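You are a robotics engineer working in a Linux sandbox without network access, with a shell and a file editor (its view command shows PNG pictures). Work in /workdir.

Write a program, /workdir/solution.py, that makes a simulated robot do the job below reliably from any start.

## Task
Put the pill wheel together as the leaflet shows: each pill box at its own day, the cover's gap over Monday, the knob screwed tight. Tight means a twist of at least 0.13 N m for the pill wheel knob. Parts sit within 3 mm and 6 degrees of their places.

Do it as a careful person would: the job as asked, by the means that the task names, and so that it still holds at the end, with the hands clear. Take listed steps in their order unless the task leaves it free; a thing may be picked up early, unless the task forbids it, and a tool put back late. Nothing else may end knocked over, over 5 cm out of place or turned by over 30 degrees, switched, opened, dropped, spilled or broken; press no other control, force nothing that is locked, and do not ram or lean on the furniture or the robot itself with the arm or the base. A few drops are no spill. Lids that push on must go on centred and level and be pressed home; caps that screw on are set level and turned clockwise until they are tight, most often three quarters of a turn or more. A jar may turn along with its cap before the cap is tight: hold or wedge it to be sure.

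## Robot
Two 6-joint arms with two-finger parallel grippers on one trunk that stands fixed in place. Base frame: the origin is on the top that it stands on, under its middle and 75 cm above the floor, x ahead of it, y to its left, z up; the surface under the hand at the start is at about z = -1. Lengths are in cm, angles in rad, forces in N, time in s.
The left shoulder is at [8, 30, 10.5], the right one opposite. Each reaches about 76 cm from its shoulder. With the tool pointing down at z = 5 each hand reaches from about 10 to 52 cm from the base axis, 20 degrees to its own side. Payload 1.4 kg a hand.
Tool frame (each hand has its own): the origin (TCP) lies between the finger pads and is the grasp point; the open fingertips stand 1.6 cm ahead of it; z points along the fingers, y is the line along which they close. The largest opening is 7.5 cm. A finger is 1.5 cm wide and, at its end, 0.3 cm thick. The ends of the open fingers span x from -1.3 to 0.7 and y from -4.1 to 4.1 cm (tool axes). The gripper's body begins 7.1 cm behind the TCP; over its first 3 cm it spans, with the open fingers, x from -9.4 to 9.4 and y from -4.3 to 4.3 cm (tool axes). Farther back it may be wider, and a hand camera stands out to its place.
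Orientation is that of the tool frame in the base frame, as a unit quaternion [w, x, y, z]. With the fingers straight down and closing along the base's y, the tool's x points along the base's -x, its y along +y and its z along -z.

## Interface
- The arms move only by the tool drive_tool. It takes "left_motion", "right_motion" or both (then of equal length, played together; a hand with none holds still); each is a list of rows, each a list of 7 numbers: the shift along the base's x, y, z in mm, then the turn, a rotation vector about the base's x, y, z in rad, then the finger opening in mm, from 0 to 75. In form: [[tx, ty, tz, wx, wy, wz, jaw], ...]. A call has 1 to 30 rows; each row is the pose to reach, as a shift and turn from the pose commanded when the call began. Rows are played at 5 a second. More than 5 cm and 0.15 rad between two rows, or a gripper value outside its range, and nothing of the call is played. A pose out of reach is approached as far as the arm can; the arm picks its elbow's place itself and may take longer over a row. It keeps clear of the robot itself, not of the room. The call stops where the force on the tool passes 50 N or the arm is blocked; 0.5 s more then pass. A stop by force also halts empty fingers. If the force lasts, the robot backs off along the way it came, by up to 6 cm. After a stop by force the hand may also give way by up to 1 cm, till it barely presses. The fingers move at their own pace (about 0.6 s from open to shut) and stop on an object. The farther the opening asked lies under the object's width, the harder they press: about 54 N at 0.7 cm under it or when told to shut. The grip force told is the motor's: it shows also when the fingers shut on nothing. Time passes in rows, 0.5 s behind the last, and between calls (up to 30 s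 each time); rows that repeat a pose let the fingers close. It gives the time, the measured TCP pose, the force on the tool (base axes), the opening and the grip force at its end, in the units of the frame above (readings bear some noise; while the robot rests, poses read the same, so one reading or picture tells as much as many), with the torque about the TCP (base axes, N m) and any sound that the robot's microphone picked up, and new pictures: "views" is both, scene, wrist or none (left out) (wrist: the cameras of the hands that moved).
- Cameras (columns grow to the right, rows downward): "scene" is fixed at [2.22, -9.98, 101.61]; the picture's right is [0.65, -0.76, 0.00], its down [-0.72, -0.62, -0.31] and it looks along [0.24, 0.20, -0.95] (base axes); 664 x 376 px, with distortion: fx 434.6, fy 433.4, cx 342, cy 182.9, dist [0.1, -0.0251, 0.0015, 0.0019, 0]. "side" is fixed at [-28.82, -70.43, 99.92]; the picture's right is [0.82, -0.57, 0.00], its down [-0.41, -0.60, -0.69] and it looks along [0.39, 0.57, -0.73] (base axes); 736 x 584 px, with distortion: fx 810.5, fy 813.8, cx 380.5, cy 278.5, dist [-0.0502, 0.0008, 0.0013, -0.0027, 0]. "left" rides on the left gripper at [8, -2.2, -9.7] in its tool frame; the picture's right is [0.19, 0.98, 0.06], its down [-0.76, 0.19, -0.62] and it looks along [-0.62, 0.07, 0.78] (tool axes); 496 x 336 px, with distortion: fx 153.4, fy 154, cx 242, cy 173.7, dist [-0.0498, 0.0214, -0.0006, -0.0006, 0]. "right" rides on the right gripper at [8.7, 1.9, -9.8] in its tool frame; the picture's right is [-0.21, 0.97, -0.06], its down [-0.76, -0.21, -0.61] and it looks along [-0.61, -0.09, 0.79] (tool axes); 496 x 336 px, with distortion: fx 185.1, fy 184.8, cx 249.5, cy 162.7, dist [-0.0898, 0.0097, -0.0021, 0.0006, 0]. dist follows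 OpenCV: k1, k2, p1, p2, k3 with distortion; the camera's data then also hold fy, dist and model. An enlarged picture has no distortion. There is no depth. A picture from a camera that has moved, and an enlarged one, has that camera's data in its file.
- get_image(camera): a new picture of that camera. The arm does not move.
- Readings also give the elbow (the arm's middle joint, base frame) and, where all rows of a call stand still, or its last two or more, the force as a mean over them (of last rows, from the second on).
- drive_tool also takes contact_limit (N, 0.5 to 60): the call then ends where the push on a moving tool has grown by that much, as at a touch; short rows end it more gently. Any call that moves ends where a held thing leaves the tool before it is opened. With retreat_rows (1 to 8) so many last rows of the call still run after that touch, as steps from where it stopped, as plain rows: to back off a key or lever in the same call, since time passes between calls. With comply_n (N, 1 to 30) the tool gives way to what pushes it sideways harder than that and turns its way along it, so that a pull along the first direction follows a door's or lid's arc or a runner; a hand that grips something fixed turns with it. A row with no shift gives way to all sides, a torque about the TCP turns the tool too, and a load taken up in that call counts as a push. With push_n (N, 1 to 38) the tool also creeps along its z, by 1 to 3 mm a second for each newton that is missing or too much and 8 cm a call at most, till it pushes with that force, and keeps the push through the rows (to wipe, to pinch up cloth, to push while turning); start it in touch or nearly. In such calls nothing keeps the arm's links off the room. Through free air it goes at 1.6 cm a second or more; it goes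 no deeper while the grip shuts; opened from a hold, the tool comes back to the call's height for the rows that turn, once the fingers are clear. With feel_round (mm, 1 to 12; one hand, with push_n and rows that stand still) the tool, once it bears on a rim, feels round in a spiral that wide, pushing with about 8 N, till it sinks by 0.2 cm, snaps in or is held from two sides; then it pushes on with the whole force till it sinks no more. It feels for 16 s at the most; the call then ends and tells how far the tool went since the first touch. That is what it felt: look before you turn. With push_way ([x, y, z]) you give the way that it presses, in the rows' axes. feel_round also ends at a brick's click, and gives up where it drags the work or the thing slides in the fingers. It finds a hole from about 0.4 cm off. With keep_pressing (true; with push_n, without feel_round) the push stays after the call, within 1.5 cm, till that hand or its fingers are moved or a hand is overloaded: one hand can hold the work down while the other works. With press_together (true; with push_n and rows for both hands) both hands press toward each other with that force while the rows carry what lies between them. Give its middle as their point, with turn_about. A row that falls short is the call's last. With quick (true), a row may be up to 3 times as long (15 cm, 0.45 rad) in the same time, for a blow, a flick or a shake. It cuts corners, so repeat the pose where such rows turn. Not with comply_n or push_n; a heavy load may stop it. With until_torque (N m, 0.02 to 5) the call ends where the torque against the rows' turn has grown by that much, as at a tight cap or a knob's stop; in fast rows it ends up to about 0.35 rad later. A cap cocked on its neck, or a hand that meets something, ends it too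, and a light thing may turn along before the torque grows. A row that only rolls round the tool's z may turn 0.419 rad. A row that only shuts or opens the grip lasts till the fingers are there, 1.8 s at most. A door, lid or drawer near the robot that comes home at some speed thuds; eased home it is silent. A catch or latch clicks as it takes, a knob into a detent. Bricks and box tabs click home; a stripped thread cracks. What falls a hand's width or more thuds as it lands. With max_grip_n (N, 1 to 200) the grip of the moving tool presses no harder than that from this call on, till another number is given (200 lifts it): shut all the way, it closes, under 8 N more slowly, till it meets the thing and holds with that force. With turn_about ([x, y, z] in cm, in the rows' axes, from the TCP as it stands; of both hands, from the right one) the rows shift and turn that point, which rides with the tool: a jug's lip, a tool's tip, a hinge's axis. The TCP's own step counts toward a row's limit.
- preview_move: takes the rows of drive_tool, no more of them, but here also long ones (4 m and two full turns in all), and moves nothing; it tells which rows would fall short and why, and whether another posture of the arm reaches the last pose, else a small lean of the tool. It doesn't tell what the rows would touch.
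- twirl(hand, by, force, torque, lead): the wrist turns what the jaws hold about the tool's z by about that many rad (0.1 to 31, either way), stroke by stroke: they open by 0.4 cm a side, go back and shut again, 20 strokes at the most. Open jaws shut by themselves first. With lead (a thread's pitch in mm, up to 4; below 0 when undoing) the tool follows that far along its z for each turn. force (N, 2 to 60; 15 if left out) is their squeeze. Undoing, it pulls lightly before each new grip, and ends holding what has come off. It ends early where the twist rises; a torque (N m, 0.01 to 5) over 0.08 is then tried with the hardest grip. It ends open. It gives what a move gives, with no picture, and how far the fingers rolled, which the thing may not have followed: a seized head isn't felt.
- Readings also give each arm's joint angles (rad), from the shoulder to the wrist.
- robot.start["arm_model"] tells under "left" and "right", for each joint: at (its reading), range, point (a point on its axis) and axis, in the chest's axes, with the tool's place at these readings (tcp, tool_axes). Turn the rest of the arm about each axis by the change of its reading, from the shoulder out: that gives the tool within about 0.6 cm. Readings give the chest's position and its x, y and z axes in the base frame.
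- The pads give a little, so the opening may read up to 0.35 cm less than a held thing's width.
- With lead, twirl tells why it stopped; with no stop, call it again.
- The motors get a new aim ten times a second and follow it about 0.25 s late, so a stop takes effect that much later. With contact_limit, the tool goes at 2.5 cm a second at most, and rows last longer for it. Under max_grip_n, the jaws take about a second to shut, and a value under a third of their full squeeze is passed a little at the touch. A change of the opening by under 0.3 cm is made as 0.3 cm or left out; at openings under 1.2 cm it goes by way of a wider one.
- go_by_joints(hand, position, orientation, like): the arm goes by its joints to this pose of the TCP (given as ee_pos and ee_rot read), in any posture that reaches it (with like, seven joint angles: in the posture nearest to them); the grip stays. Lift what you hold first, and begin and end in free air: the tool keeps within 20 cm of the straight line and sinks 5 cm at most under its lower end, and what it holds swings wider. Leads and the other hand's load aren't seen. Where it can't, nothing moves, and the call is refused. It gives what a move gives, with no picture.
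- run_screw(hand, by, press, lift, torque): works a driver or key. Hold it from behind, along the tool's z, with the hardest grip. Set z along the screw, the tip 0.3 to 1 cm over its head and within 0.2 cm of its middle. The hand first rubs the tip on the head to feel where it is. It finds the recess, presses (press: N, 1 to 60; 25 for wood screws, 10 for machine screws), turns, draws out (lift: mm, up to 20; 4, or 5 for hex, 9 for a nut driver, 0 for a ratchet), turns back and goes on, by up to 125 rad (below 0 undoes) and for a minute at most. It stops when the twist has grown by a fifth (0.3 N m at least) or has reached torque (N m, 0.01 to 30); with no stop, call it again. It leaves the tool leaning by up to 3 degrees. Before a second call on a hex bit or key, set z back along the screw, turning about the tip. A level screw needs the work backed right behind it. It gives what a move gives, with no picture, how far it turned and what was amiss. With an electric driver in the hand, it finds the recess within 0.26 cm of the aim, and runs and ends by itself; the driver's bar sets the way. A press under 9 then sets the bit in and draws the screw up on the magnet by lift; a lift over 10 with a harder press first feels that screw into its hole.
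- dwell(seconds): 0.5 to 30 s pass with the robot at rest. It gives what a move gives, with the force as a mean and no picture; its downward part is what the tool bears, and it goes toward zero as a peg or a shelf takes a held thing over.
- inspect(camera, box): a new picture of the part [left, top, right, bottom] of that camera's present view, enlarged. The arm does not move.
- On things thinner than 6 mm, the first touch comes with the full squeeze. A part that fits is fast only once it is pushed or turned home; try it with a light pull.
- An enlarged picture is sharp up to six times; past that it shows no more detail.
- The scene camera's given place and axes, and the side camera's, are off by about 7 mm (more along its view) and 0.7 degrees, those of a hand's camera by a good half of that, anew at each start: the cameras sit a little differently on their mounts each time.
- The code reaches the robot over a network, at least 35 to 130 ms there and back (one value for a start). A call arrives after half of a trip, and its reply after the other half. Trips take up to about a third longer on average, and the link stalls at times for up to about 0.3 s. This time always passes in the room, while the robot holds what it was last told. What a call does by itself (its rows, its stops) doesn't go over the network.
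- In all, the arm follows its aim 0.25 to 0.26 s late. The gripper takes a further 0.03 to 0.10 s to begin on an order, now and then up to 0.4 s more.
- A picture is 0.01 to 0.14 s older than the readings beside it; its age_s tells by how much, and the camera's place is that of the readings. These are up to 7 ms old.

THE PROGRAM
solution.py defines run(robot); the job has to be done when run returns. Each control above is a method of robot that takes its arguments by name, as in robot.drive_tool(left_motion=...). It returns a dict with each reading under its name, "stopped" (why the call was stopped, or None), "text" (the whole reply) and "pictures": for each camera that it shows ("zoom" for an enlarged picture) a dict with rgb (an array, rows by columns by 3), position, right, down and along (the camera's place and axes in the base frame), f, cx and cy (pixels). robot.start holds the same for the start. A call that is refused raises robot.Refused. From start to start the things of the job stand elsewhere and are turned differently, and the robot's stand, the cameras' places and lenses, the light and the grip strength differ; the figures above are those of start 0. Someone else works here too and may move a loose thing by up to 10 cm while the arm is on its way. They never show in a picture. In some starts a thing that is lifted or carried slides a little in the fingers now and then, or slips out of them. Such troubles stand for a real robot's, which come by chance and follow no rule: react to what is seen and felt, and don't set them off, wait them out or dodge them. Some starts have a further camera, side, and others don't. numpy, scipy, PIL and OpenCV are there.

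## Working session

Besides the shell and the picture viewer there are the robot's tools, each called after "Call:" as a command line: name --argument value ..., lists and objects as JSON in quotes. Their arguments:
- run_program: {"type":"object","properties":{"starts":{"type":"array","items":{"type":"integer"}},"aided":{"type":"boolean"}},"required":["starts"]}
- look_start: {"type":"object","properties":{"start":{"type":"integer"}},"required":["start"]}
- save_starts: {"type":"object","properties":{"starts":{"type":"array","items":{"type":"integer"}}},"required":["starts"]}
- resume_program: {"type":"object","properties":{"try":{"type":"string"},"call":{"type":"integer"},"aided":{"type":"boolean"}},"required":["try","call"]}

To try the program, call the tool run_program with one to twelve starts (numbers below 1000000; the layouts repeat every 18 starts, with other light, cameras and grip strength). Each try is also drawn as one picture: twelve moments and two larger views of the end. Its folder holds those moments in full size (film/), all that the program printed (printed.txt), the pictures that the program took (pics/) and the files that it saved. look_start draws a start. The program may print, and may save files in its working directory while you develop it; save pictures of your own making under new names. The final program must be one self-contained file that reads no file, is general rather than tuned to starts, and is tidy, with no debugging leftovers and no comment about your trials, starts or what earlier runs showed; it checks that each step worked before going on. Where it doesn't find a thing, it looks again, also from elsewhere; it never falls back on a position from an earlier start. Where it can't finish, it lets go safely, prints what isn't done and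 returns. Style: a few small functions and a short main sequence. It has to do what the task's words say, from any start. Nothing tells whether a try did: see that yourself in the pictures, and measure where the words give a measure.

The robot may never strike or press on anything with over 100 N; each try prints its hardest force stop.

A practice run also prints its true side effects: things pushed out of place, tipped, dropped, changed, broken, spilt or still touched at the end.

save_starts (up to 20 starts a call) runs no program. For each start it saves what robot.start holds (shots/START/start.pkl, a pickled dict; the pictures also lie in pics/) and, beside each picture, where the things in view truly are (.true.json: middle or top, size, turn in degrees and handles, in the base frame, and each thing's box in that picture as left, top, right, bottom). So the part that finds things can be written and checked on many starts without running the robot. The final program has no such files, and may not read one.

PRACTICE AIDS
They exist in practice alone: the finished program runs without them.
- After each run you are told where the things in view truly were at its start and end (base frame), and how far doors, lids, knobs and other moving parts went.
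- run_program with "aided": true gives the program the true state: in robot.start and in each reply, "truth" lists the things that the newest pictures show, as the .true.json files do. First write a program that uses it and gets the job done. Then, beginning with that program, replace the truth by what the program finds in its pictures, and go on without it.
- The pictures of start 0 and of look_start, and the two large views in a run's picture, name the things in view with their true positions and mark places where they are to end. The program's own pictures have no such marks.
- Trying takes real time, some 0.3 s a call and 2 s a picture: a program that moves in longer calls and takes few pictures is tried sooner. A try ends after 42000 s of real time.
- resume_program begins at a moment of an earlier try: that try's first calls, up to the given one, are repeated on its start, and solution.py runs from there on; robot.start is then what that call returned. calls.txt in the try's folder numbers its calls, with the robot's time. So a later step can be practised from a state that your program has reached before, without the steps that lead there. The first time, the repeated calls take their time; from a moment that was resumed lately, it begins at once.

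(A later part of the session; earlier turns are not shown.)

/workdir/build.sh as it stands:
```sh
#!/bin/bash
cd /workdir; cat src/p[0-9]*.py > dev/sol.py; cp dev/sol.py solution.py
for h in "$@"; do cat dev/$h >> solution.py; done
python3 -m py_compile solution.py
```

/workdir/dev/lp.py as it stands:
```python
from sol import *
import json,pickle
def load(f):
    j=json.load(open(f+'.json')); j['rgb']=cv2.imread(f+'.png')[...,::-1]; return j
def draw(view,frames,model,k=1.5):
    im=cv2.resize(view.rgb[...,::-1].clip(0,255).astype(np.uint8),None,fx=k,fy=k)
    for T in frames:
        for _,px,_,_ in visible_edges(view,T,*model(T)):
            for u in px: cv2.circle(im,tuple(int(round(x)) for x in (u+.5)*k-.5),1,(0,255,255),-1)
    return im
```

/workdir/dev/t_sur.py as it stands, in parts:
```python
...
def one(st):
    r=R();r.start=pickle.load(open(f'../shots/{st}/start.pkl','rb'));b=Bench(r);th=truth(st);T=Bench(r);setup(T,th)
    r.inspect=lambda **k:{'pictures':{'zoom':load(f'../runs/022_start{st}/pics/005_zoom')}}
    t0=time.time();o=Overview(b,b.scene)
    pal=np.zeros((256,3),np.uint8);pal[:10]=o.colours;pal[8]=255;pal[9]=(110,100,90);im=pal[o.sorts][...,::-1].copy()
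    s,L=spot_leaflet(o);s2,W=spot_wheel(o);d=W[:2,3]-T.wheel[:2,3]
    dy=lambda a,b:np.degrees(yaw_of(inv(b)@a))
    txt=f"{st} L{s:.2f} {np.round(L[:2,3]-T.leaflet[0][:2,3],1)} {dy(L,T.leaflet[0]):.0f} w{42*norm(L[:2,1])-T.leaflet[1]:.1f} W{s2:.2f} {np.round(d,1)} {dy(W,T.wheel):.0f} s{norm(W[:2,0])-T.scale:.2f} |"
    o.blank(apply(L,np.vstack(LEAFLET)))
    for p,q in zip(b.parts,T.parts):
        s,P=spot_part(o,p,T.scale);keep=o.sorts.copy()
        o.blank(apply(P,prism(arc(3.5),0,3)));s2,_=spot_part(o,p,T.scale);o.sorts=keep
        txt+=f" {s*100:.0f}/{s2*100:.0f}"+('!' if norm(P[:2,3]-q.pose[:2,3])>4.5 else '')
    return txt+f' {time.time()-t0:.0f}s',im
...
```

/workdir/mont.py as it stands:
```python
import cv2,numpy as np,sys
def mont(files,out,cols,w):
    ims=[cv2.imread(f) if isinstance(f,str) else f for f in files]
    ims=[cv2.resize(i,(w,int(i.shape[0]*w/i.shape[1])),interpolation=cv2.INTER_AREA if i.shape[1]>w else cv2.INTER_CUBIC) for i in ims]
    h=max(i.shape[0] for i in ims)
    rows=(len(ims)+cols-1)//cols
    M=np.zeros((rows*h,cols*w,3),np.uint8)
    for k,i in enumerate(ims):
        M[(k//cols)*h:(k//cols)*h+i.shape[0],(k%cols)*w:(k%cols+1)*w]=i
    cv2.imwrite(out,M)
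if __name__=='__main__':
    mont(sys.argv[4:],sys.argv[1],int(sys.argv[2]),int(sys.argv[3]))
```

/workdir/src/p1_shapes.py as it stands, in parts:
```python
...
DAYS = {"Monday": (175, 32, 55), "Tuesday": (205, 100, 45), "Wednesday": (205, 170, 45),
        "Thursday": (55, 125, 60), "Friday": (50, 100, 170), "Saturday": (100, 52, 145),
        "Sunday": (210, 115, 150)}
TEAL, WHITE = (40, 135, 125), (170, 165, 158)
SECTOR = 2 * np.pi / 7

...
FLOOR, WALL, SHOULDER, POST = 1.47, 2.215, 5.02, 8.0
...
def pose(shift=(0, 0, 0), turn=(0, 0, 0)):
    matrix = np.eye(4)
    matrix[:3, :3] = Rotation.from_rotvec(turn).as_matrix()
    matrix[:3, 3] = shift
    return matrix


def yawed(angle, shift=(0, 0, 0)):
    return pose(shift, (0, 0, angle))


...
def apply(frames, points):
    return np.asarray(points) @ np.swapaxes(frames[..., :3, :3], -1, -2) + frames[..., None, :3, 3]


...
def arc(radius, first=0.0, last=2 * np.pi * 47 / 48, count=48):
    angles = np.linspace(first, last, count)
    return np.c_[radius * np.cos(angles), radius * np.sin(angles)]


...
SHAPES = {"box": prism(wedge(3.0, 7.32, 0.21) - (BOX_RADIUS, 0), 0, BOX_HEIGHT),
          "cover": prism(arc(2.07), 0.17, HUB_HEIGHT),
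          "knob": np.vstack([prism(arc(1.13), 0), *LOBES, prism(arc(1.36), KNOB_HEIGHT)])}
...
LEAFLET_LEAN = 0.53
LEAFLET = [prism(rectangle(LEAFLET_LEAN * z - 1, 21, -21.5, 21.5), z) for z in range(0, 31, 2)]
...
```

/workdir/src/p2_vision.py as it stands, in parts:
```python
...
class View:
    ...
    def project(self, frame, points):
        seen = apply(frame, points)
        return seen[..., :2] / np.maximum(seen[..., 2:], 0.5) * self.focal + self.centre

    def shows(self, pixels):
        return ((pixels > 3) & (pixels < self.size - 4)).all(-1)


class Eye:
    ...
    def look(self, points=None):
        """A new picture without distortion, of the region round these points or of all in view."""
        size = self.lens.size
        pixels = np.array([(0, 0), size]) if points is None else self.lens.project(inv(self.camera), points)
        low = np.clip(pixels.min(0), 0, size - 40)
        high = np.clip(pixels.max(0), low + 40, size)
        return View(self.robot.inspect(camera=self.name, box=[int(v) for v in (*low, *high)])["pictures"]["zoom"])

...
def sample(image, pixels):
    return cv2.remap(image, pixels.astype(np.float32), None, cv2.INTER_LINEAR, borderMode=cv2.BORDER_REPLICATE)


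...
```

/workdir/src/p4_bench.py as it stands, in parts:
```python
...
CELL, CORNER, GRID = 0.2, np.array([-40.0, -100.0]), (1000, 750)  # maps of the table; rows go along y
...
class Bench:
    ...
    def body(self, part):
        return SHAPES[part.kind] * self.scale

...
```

View /workdir/v/a.jpg

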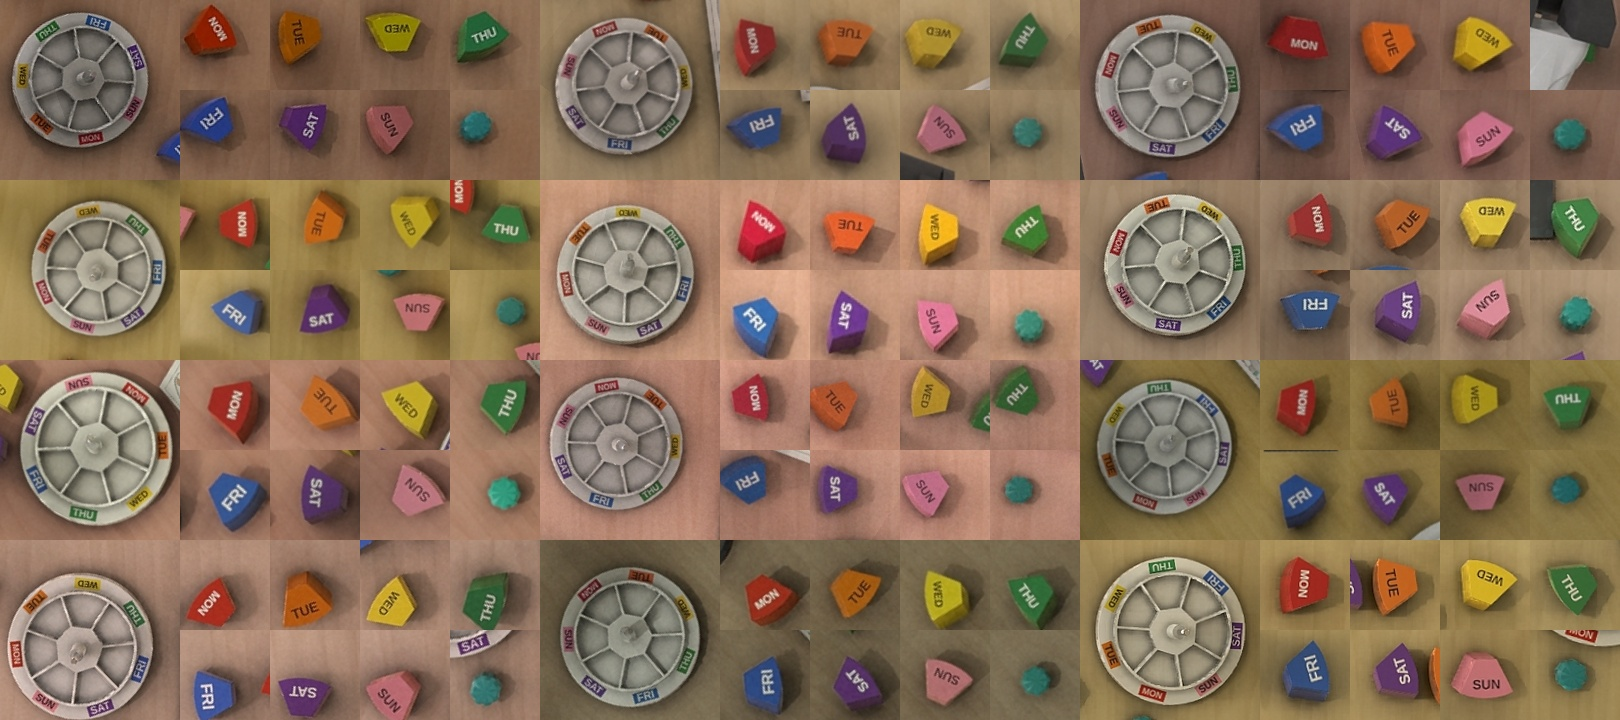

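```bash
cd /workdir && python3 - <<'E'
f='src/p1_shapes.py';s=open(f).read()
a=s.index('DAYS =');b=s.index('SECTOR =')
s=s[:a]+'''DAYS = {"Monday": (175, 42, 38), "Tuesday": (200, 100, 35), "Wednesday": (205, 170, 38),
        "Thursday": (62, 125, 65), "Friday": (60, 92, 158), "Saturday": (108, 60, 128),
        "Sunday": (210, 122, 135)}
TEAL, WHITE = (55, 135, 123), (172, 165, 153)
'''+s[b:];open(f,'w').write(s)
E
cat > src/p5_survey.py <<'E'


# ---------------------------------------------------------------- finding the things

def tint(rgb):
    """Hue and saturation, as the angle and the length of a complex number."""
    balanced = np.divide(rgb, WHITE) + 0.01
    return balanced @ np.exp(2j * np.pi * np.arange(3) / 3) / balanced.max(-1)


class Overview:
    """All that a camera sees of the table, in which things are spotted by their colours."""

    def __init__(self, bench, eye):
        self.view, self.frame, self.table = eye.look(), inv(eye.camera), bench.table
        middle = self.pixels(0)[350:650:4, 250:450:4]
        wood = np.median(sample(self.view.rgb, middle)[self.view.shows(middle)], 0)
        self.tints, self.lit = tint(self.view.rgb), np.float32(self.view.rgb.max(2) > 0.3 * wood.max())
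        unlike_wood = abs(self.tints - tint(wood))
        self.wood = unlike_wood < 0.1
        self.white = abs(self.tints) < np.minimum(unlike_wood, 0.15)

    def coloured(self, colour, shift=0.0, strength=1.0):
        ratio = np.log(self.tints / (strength * tint(colour)) + 1e-9)
        return np.exp(-(ratio.real / 0.5) ** 2 - ((ratio.imag - shift) / 0.3) ** 2)

    def pixels(self, height):
        places = np.dstack([*(np.indices(GRID)[::-1] * CELL), np.full(GRID, height)]) + (*CORNER, self.table)
        return self.view.project(self.frame, places)

    def chart(self, image, height):
        """The image as a map of the table, taken as lying at that height."""
        pixels = self.pixels(height)
        return sample(np.float32(image * self.lit), pixels) * self.view.shows(pixels)

    def blank(self, body):
        cv2.fillConvexPoly(self.lit, cv2.convexHull(self.view.project(self.frame, body).astype(np.int32)), 0)

    def search(self, marks, frames):
        """Slides marks, each (points, height, image, weight), over the table; gives the best score and frame."""
        charts = [weight / len(points) * self.chart(image, height)[::2, ::2] for points, height, image, weight in marks]
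        tries = []
        for frame in frames:
            score = sum(np.roll(chart, -step, (1, 0)) for chart, mark in zip(charts, marks)
                        for step in np.rint(mark[0] @ frame[:2, :2].T / (2 * CELL)).astype(int))
            _, best, _, cell = cv2.minMaxLoc(cv2.blur(score, (3, 3)))
            tries.append((best, pose((*(CORNER + 2 * CELL * np.array(cell)), self.table)) @ frame))
        return max(tries, key=lambda entry: entry[0])


def spot_leaflet(overview):
    across, sides = np.linspace(-19, 19, 9), np.array([-1, 1])
    marks = [(np.c_[np.full(9, x), across], z, overview.white, weight) for x, z, weight in ((-0.8, 0, -0.5), (0.4, 0.8, 0.5))]
    marks += [(np.c_[np.full(2, LEAFLET_LEAN * z), half * sides], z, overview.white, weight / 3)
              for z in (2, 8, 14) for half, weight in ((20.3, 0.5), (21.7, -0.5))]
    return overview.search(marks, [yawed(turn) @ np.diag([1, width, 1, 1])
                                   for turn in np.arange(-1.1, 1.1, 0.04) for width in np.arange(0.92, 1.1, 0.04)])


def spot_wheel(overview):
    marks = [(arc(8.65, -day * SECTOR - 0.15, -day * SECTOR + 0.15, 3), FLOOR, overview.coloured(colour, 0, 0.6), 0.1)
             for day, colour in enumerate(DAYS.values())]
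    marks += [(arc(radius, SECTOR / 2, 6.5 * SECTOR, 7), FLOOR, overview.white, weight)
              for radius, weight in ((8.9, 0.3), (10.9, -0.3))]
    return overview.search(marks, [yawed(turn) @ np.diag([size, size, 1, 1])
                                   for turn in np.arange(0, 2 * np.pi, 0.1) for size in (0.91, 0.97, 1.03)])


def spot_part(overview, part, scale, shift):
    if part.kind == "cover":
        rings = [(1.4, overview.white, 1), (3.0, ~overview.white, 0.5), (5.0, ~overview.white, 0.5), (1.4, overview.lit, -1)]
    else:
        image, size = overview.coloured(part.colour, shift, 0.9), 1.6 if part.kind == "box" else 1.1
        rings = [(size, image, 1), (2.6 * size, image, -2)]
    height = 0.8 * SHAPES[part.kind][:, 2].max()
    return overview.search([(arc(radius * scale)[::3], height, image, weight) for radius, image, weight in rings], [np.eye(4)])
E
./build.sh; cd dev; python3 - <<'E'
s=open('t_sur.py').read()
s=s.replace("    pal=np.zeros((256,3),np.uint8);pal[:10]=o.colours;pal[8]=255;pal[9]=(110,100,90);im=pal[o.sorts][...,::-1].copy()\n","    im=np.uint8(np.dstack([o.white,o.white|o.wood,o.white])*o.lit[...,None]*255)\n")
s=s.replace("s,L=spot_leaflet(o);","s,L=spot_leaflet(o);o.blank(apply(L,np.vstack(LEAFLET)));")
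s=s.replace("    for p,q in zip","    sh=max(np.linspace(-.2,.2,5),key=lambda sh:sum(spot_part(o,p,T.scale,sh)[0] for p in b.boxes));txt+=f' sh{sh:.1f}'\n    for p,q in zip")
s=s.replace("spot_part(o,p,T.scale)","spot_part(o,p,T.scale,sh*(p.kind=='box'))").replace('o.sorts','o.lit').replace('Pool(4)','Pool(2)')
open('t_sur.py','w').write(s)
E
python3 t_sur.py
```

```text
6 L0.96 [-0.9  1.7] -0 w0.7 W0.67 [-0.8  1.3] 2 s-0.01 | sh0.1 56/34 66/43! 69/14 68/9 82/34 68/6 57/46 91/69 69/1 8s
12 L0.94 [-0.4  0.7] 1 w-0.0 W0.55 [-0.9  0.5] -1 s-0.01 | sh0.0 77/20 84/37 86/22 46/0 66/23 61/2 91/29 95/73 56/0 9s
17 L0.94 [-0.2  0.4] 1 w-0.4 W0.59 [-0.2  0.6] 0 s-0.01 | sh0.0 75/27 71/25 87/14 1/1 86/28 73/4 55/32 71/70 80/0 8s
19 L0.84 [1.5 0.2] -2 w-0.4 W0.54 [1.2 0. ] 2 s0.00 | sh0.1 80/29 35/30! 28/13 49/4 58/26 59/1 69/25 98/78 52/0 9s
20 L0.86 [-0.1 -0.6] -1 w0.5 W0.52 [-0.9 -0.3] 4 s-0.02 | sh-0.1 74/21 78/12 85/48 38/0 76/28 66/1 82/36 99/68 49/0 8s
22 L0.94 [1.4 0.8] -0 w0.9 W0.66 [0.7 1.1] 1 s0.03 | sh0.0 74/15 89/42! 93/17 78/6 72/27 72/5 86/30 93/82 76/2 8s
23 L0.82 [1.  0.8] 0 w1.4 W0.66 [1.9 9.9] -0 s-0.01 | sh0.0 75/31 76/34 93/33 66/5 79/26 63/2 84/19 90/66 50/6 8s
26 L0.95 [-1.7  1.1] -1 w-0.6 W0.56 [-1.7  0.8] -3 s-0.00 | sh-0.1 70/15 80/39 92/13 59/1 66/10 69/5 80/22 66/60 60/0 8s
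29 L0.91 [-0.3  0.8] 0 w1.0 W0.56 [-0.7  0.8] 3 s-0.01 | sh0.0 75/12 69/25 42/32! 61/1 78/34 68/1 87/26 98/70 61/2 9s
31 L0.85 [-1.1 -2.1] -0 w-0.7 W0.60 [-1.4 -2.3] -3 s-0.02 | sh0.1 84/32 80/40 76/16 58/1 72/32 68/6 73/33 95/82 62/0 8s
33 L0.86 [-0.  -0.6] 1 w0.6 W0.58 [-0.1 -1.1] 2 s0.01 | sh0.1 85/14 87/39 83/12 69/35 74/22 68/0 86/27 99/77 66/4 8s
34 L0.95 [0.5 0.1] -1 w-0.1 W0.55 [0.1 0. ] -1 s0.03 | sh0.0 84/19 77/26 46/35 51/7 73/25 50/0 63/18 99/69 67/1 9s
```

```bash
cd /workdir && python3 - <<'E'
f='src/p5_survey.py';s=open(f).read()
s=s.replace("return np.exp(-(ratio.real / 0.5) ** 2 - ((ratio.imag - shift) / 0.3) ** 2)","return np.exp(-(ratio.real / 0.55) ** 2 - ((ratio.imag - shift) / 0.3) ** 2) * ~self.wood")
a=s.index('def spot_part')
s=s[:a]+'''def spot_part(bench, overview, part, shift):
    """Spots a patch of the part's colour and size; `shift` is how far the boxes' hues are off."""
    if part is bench.cover:
        image, size, around = overview.white, 1.4, (3.0, 4.5)
    elif part is bench.knob:
        image, size, around = overview.coloured(TEAL, 0, 0.8), 1.1, (2.8,)
    else:
        images = np.array([overview.coloured(box.colour, shift, 0.9) for box in bench.boxes])
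        image, size, around = images.max(0) * (images.argmax(0) == bench.boxes.index(part)), 1.6, (4.2,)
    rings = [(size, image, 1), (around[0], overview.wood, 0.2)] + [(radius, image, -1.5) for radius in around]
    height = 0.8 * bench.body(part)[:, 2].max()
    return overview.search([(arc(radius * bench.scale)[::3], height, *rest) for radius, *rest in rings], [np.eye(4)])
'''
open(f,'w').write(s)
E
./build.sh; cd dev; sed -i "s/spot_part(o,p,T.scale,sh)/spot_part(b,o,p,sh)/; s/spot_part(o,p,T.scale,sh\*(p.kind=='box'))/spot_part(b,o,p,sh)/g; s/    t0=time.time();o=/    b.scale=T.scale;t0=time.time();o=/" t_sur.py; python3 t_sur.py | sed 's/ L.*|//'
```

```text
6 sh0.1 89/30 94/71 94/26 89/21 104/47 90/20 87/64 86/65 86/20 15s
12 sh0.0 97/20 114/49 111/20 67/20 88/38 82/20 110/44 102/79 85/20 16s
17 sh0.0 105/44 108/43 111/26 20/20! 106/43 93/20 98/51 33/53 98/20 15s
19 sh0.1 100/45 110/57 110/28 70/24 80/41 81/20 89/33 112/48 75/20 17s
20 sh-0.1 95/22 115/43 108/59 59/20 97/42 86/20 105/52 115/42 74/20 16s
22 sh0.0 94/20 115/60! 114/30 93/20 92/42 92/20 108/45 96/65 94/20 15s
23 sh0.0 104/36 116/56 114/41 84/21 100/40 84/20 113/32 92/68 69/20 16s
26 sh-0.1 93/20 117/46 113/26 81/20 86/20 91/20 107/35 60/58! 85/20 15s
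29 sh0.0 93/20 116/32 104/52 82/21 100/48 89/20 107/40 109/32 79/20 16s
31 sh0.1 105/52 104/55 95/29 79/20 94/48 89/20 109/54 103/77 87/20 15s
33 sh0.1 105/27 112/49 105/23 90/42 95/37 88/20 106/42 115/69 88/20 15s
34 sh0.0 105/21 112/38 114/49 71/20 95/41 66/20 84/34 115/31 86/20 17s
```

```bash
cd /workdir && for r in 019 021; do sed -n '/^_run=lambda robot/,$p' runs/${r}_start9/solution.py; done; grep -v "^\[.*wheel" runs/019_start9/log.txt | sed -n 1,14p | cut -c1-170; grep -h "seat" runs/017_start9/log.txt | tail -22 | cut -c1-150
```

```text
_run=lambda robot: _go(_restore(robot))
def _go(b):
    arm=b.arms[1]; knob=b.knob; seat=b.seat(knob)
    g=next(g for g in grasps(b,knob)); 
    y0=yaw_of(inv(b.wheel)@arm.tool@inv(g.pose))+np.pi/2; z=.7
    P=lambda ts,z:np.array([b.wheel@raised(seat,z)@yawed(y0-t)@g.pose for t in ts])
    for k in range(16):
        arm.load=None; arm.set_jaw(g.width+1.2)
        arm.follow(arm.solve(P(np.linspace(np.pi/2,0,13),z),arm.q)[0])
        arm.move(P([0],z)[0],.2)
        w=b.wheel; see_wheel(b,arm); see_part(b,arm,knob,b.wheel@raised(seat,z)@yawed(y0),.6); z=(inv(b.wheel@seat)@knob.pose)[2,3]
        LOG('STROKE',k,'z',V(z*10),'wheel turned',V(np.degrees(yaw_of(inv(w)@b.wheel))),[(t['centre'][2],t['yaw']) for t in map(_S['truth'].get,('pill wheel knob','pill wheel cover','pill wheel base'))]); _state(b)
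        if abs(yaw_of(inv(w)@b.wheel))>.03 or _S.get('end'): break
        arm.set_jaw(0); o=[arm.gap]
        for a in np.arange(1,11)*np.pi/20:
            arm.follow(arm.solve(P([a-np.pi/40,a],z-.4),arm.q)[0]); l=(arm.aim-arm.reading)[5]; o+=[(arm.reply['right_torque'][2],round(l*1000))]
            if l>.045: _S['end']=1; break
        LOG('TQ',*o)
_run=lambda robot: _go(_restore(robot))
_DATA=[]; _d2=Arm.drive
def _dr2(s,aims,**k):
    try: return _d2(s,aims,**k)
    finally:
        t,p,a=s.chain(s.reading); J=np.c_[np.cross(a,t[:3,3]-p)/100,a]
        _DATA.append((s.aim-s.reading,J@np.r_[s.reply[s.name+'_wrist_force'],s.reply[s.name+'_torque']],s.reply['stopped'])); _pk.dump(_DATA,open('data.pkl','wb'))
Arm.drive=_dr2
def _go(b):
    arm=b.arms[1]; knob=b.knob; seat=b.seat(knob)
    g=next(g for g in grasps(b,knob)); 
    y0=yaw_of(inv(b.wheel)@arm.tool@inv(g.pose)); z=.13
    P=lambda ts,z:np.array([b.wheel@raised(seat,z)@yawed(y0-t)@g.pose for t in ts])
    for k in range(16):
        arm.load=None; arm.set_jaw(g.width+1.2)
        if k: arm.follow(arm.solve(P(np.linspace(np.pi/2,0,13),z),arm.q)[0])
        arm.move(P([0],z)[0],.2); z-=.03
        arm.set_jaw(0)
        d=arm.drive; last=[]
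        def dd(aims): last[:]=aims; d(aims,until_torque=.2)
        arm.drive=dd
        try: arm.follow(arm.solve(P(np.linspace(0,np.pi/2,18),z-.4),arm.q)[0])
        except Setback: LOG('TXT',arm.reply['text']); break
        finally: del arm.drive
        LOG('TQ',k,arm.reply['right_torque'])
    arm.drive([arm.aim]*3); LOG('TQ',arm.reply['right_torque'])
    arm.set_jaw(g.width+1.2); w=b.wheel; see_wheel(b,arm); LOG('STROKE',D6(b.wheel,w))
    arm.move(raised(arm.tool,3)); park(b,arm)
    for s in(1,-1,1,-1): arm.follow([arm.q+.06*s],SLOW)
[416 530s]   see kno 0.69 d (0.9 0.4 -0.7 0.2 0.2 13.1) seat (-0.9 -0.2 6.3 -0.3 -0.0 95.1)
[427 546s] TQ 2.92 (0.09, 17) (0.1, 15) (0.06, 14) (0.06, 14) (0.05, 18) (0.06, 17) (0.07, 25) (0.04, 23) (0.01, 23) (0.09, 18)
[432 553s]   see kno 0.73 d (1.0 0.2 -0.5 -0.2 0.2 16.7) seat (-1.0 -0.0 5.8 -0.0 -0.4 98.8)
[443 570s] TQ 2.88 (0.08, 16) (0.09, 14) (0.05, 13) (0.11, 17) (0.06, 19) (0.05, 16) (0.06, 19) (0.09, 19) (0.1, 15) (0.09, 19)
[448 577s]   see kno 0.73 d (1.0 0.2 -0.2 -0.3 0.1 -24.0) seat (-1.0 -0.1 5.6 0.1 -0.2 58.0)
[459 595s] TQ 2.81 (0.07, 20) (0.07, 23) (0.07, 18) (0.09, 15) (0.06, 20) (0.07, 19) (0.06, 25) (0.06, 16) (0.09, 20) (0.08, 20)
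[464 602s]   see kno 0.77 d (1.2 0.3 -0.4 -0.1 0.1 -21.9) seat (-1.2 -0.1 5.2 0.0 -0.0 60.2)
[475 618s] TQ 2.81 (0.07, 19) (0.04, 12) (0.04, 11) (0.08, 16) (0.06, 18) (0.04, 16) (0.08, 14) (0.06, 20) (0.09, 18) (0.06, 20)
[480 625s]   see kno 0.73 d (1.1 0.3 -0.3 -0.1 0.1 -21.5) seat (-1.1 -0.1 4.9 0.0 0.0 60.5)
[491 642s] TQ 2.84 (0.06, 18) (0.09, 14) (0.09, 22) (0.03, 17) (0.04, 19) (0.04, 19) (0.05, 18) (0.06, 15) (0.09, 11) (0.07, 22)
[497 650s]   see kno 0.73 d (1.3 0.3 -0.5 -0.1 -0.0 -22.1) seat (-1.3 -0.1 4.4 0.1 -0.0 59.9)
[508 667s] TQ 2.81 (0.04, 20) (0.08, 20) (0.1, 10) (0.05, 15) (0.06, 19) (0.08, 13) (0.09, 6) (0.12, 15) (0.08, 21) (0.08, 14)
[513 675s]   see kno 0.77 d (0.9 0.3 0.0 -0.2 0.1 -21.8) seat (-1.0 -0.2 4.4 -0.0 -0.1 60.2)
[524 692s] TQ 2.84 (0.08, 15) (0.06, 21) (0.06, 17) (0.12, 13) (0.07, 19) (0.07, 16) (0.06, 20) (0.06, 16) (0.06, 14) (0.1, 21)
[296 380s]   see Sat 0.90 d (-0.3 -0.3 0.2 -0.8 0.1 -0.2) seat (-1.8 -0.9 41.1 -0.9 -0.4 0.6)
[299 383s]   see Sat 0.90 d (0.1 0.3 -0.2 0.8 -0.4 0.1) seat (0.0 -0.8 10.3 -0.0 1.0 -0.0)
[306 390s]   see Sat 0.70 d (0.2 -0.3 -0.0 -1.2 -1.2 0.2) seat (-0.0 0.1 -0.2 -0.5 -0.7 0.3)
[311 394s]   see Sat 0.94 d (-0.6 -0.1 -0.1 -0.8 0.5 -0.3) seat (-0.1 -0.6 -0.1 -0.8 -0.6 -0.3)
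[326 422s]   see Sun 0.85 d (0.1 -0.1 -0.1 -0.1 0.1 -0.1) seat (1.0 2.0 44.6 0.3 -0.3 0.1)
[329 425s]   see Sun 0.86 d (-1.2 1.1 1.5 0.0 0.8 -0.3) seat (-0.9 -2.1 12.7 -0.6 -0.4 -0.3)
[340 437s]   see Sun 0.93 d (0.2 -0.4 -0.3 -0.2 -0.0 0.1) seat (-0.4 -1.1 1.3 -1.2 -1.6 0.0)
[345 441s]   see Sun 0.80 d (1.0 0.5 -0.7 0.4 -1.0 0.2) seat (-0.9 0.6 -0.7 0.6 0.9 0.2)
[356 462s]   see cov 0.73 d (-0.1 0.0 -0.1 0.0 -0.2 -0.2) seat (0.5 1.3 44.2 -0.2 0.4 0.0)
[359 464s]   see cov 0.73 d (-0.0 0.0 0.1 -0.1 -0.0 0.0) seat (1.3 -0.6 32.4 -0.2 0.3 0.1)
[368 473s]   see cov 0.78 d (0.0 0.0 0.0 -0.1 0.1 0.1) seat (0.2 -0.3 19.8 0.7 -1.3 0.2)
[371 475s]   see cov 0.78 d (0.0 0.0 0.0 0.0 -0.0 0.0) seat (0.8 -0.2 12.6 -0.0 -0.1 0.2)
[374 478s]   see cov 0.81 d (-0.1 -0.0 -0.0 -0.0 -0.1 -0.1) seat (0.5 0.8 0.5 -0.0 0.3 -0.1)
[379 482s]   see cov 0.96 d (-0.7 -0.2 0.0 0.3 -0.5 -0.5) seat (0.8 0.1 0.0 -0.2 0.5 -0.5)
[394 512s]   see kno 0.64 d (0.3 0.0 -0.4 -0.2 0.3 0.9) seat (-0.8 0.4 29.0 0.2 0.5 -179.3)
[397 514s]   see kno 0.64 d (-0.5 -0.1 0.6 0.0 0.3 -1.1) seat (0.6 -0.1 18.6 -0.3 0.2 179.1)
[413 532s]   see kno 0.60 d (-0.0 -0.0 -0.2 -0.2 0.8 0.1) seat (-0.6 0.1 14.4 -1.9 -0.9 179.2)
[417 535s]   see kno 0.72 d (0.8 0.4 -0.6 -0.7 -1.7 -0.4) seat (-2.3 0.5 15.6 2.5 -1.4 179.3)
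[430 549s]   see kno 0.64 d (0.2 -0.1 -0.2 -0.2 -0.3 -0.2) seat (-0.7 -0.7 13.3 1.3 -1.3 179.0)
    {"box": seat_box, "cover": seat_cover, "knob": seat_knob}[part.kind](bench, arm, part, goal) if final else set_down(bench, arm, part, goal)
  File "solution.py", line 854, in seat_knob
    insert(bench, arm, seat, (POST - SHOULDER - HUB_HEIGHT) * bench.scale, 2.8)
```

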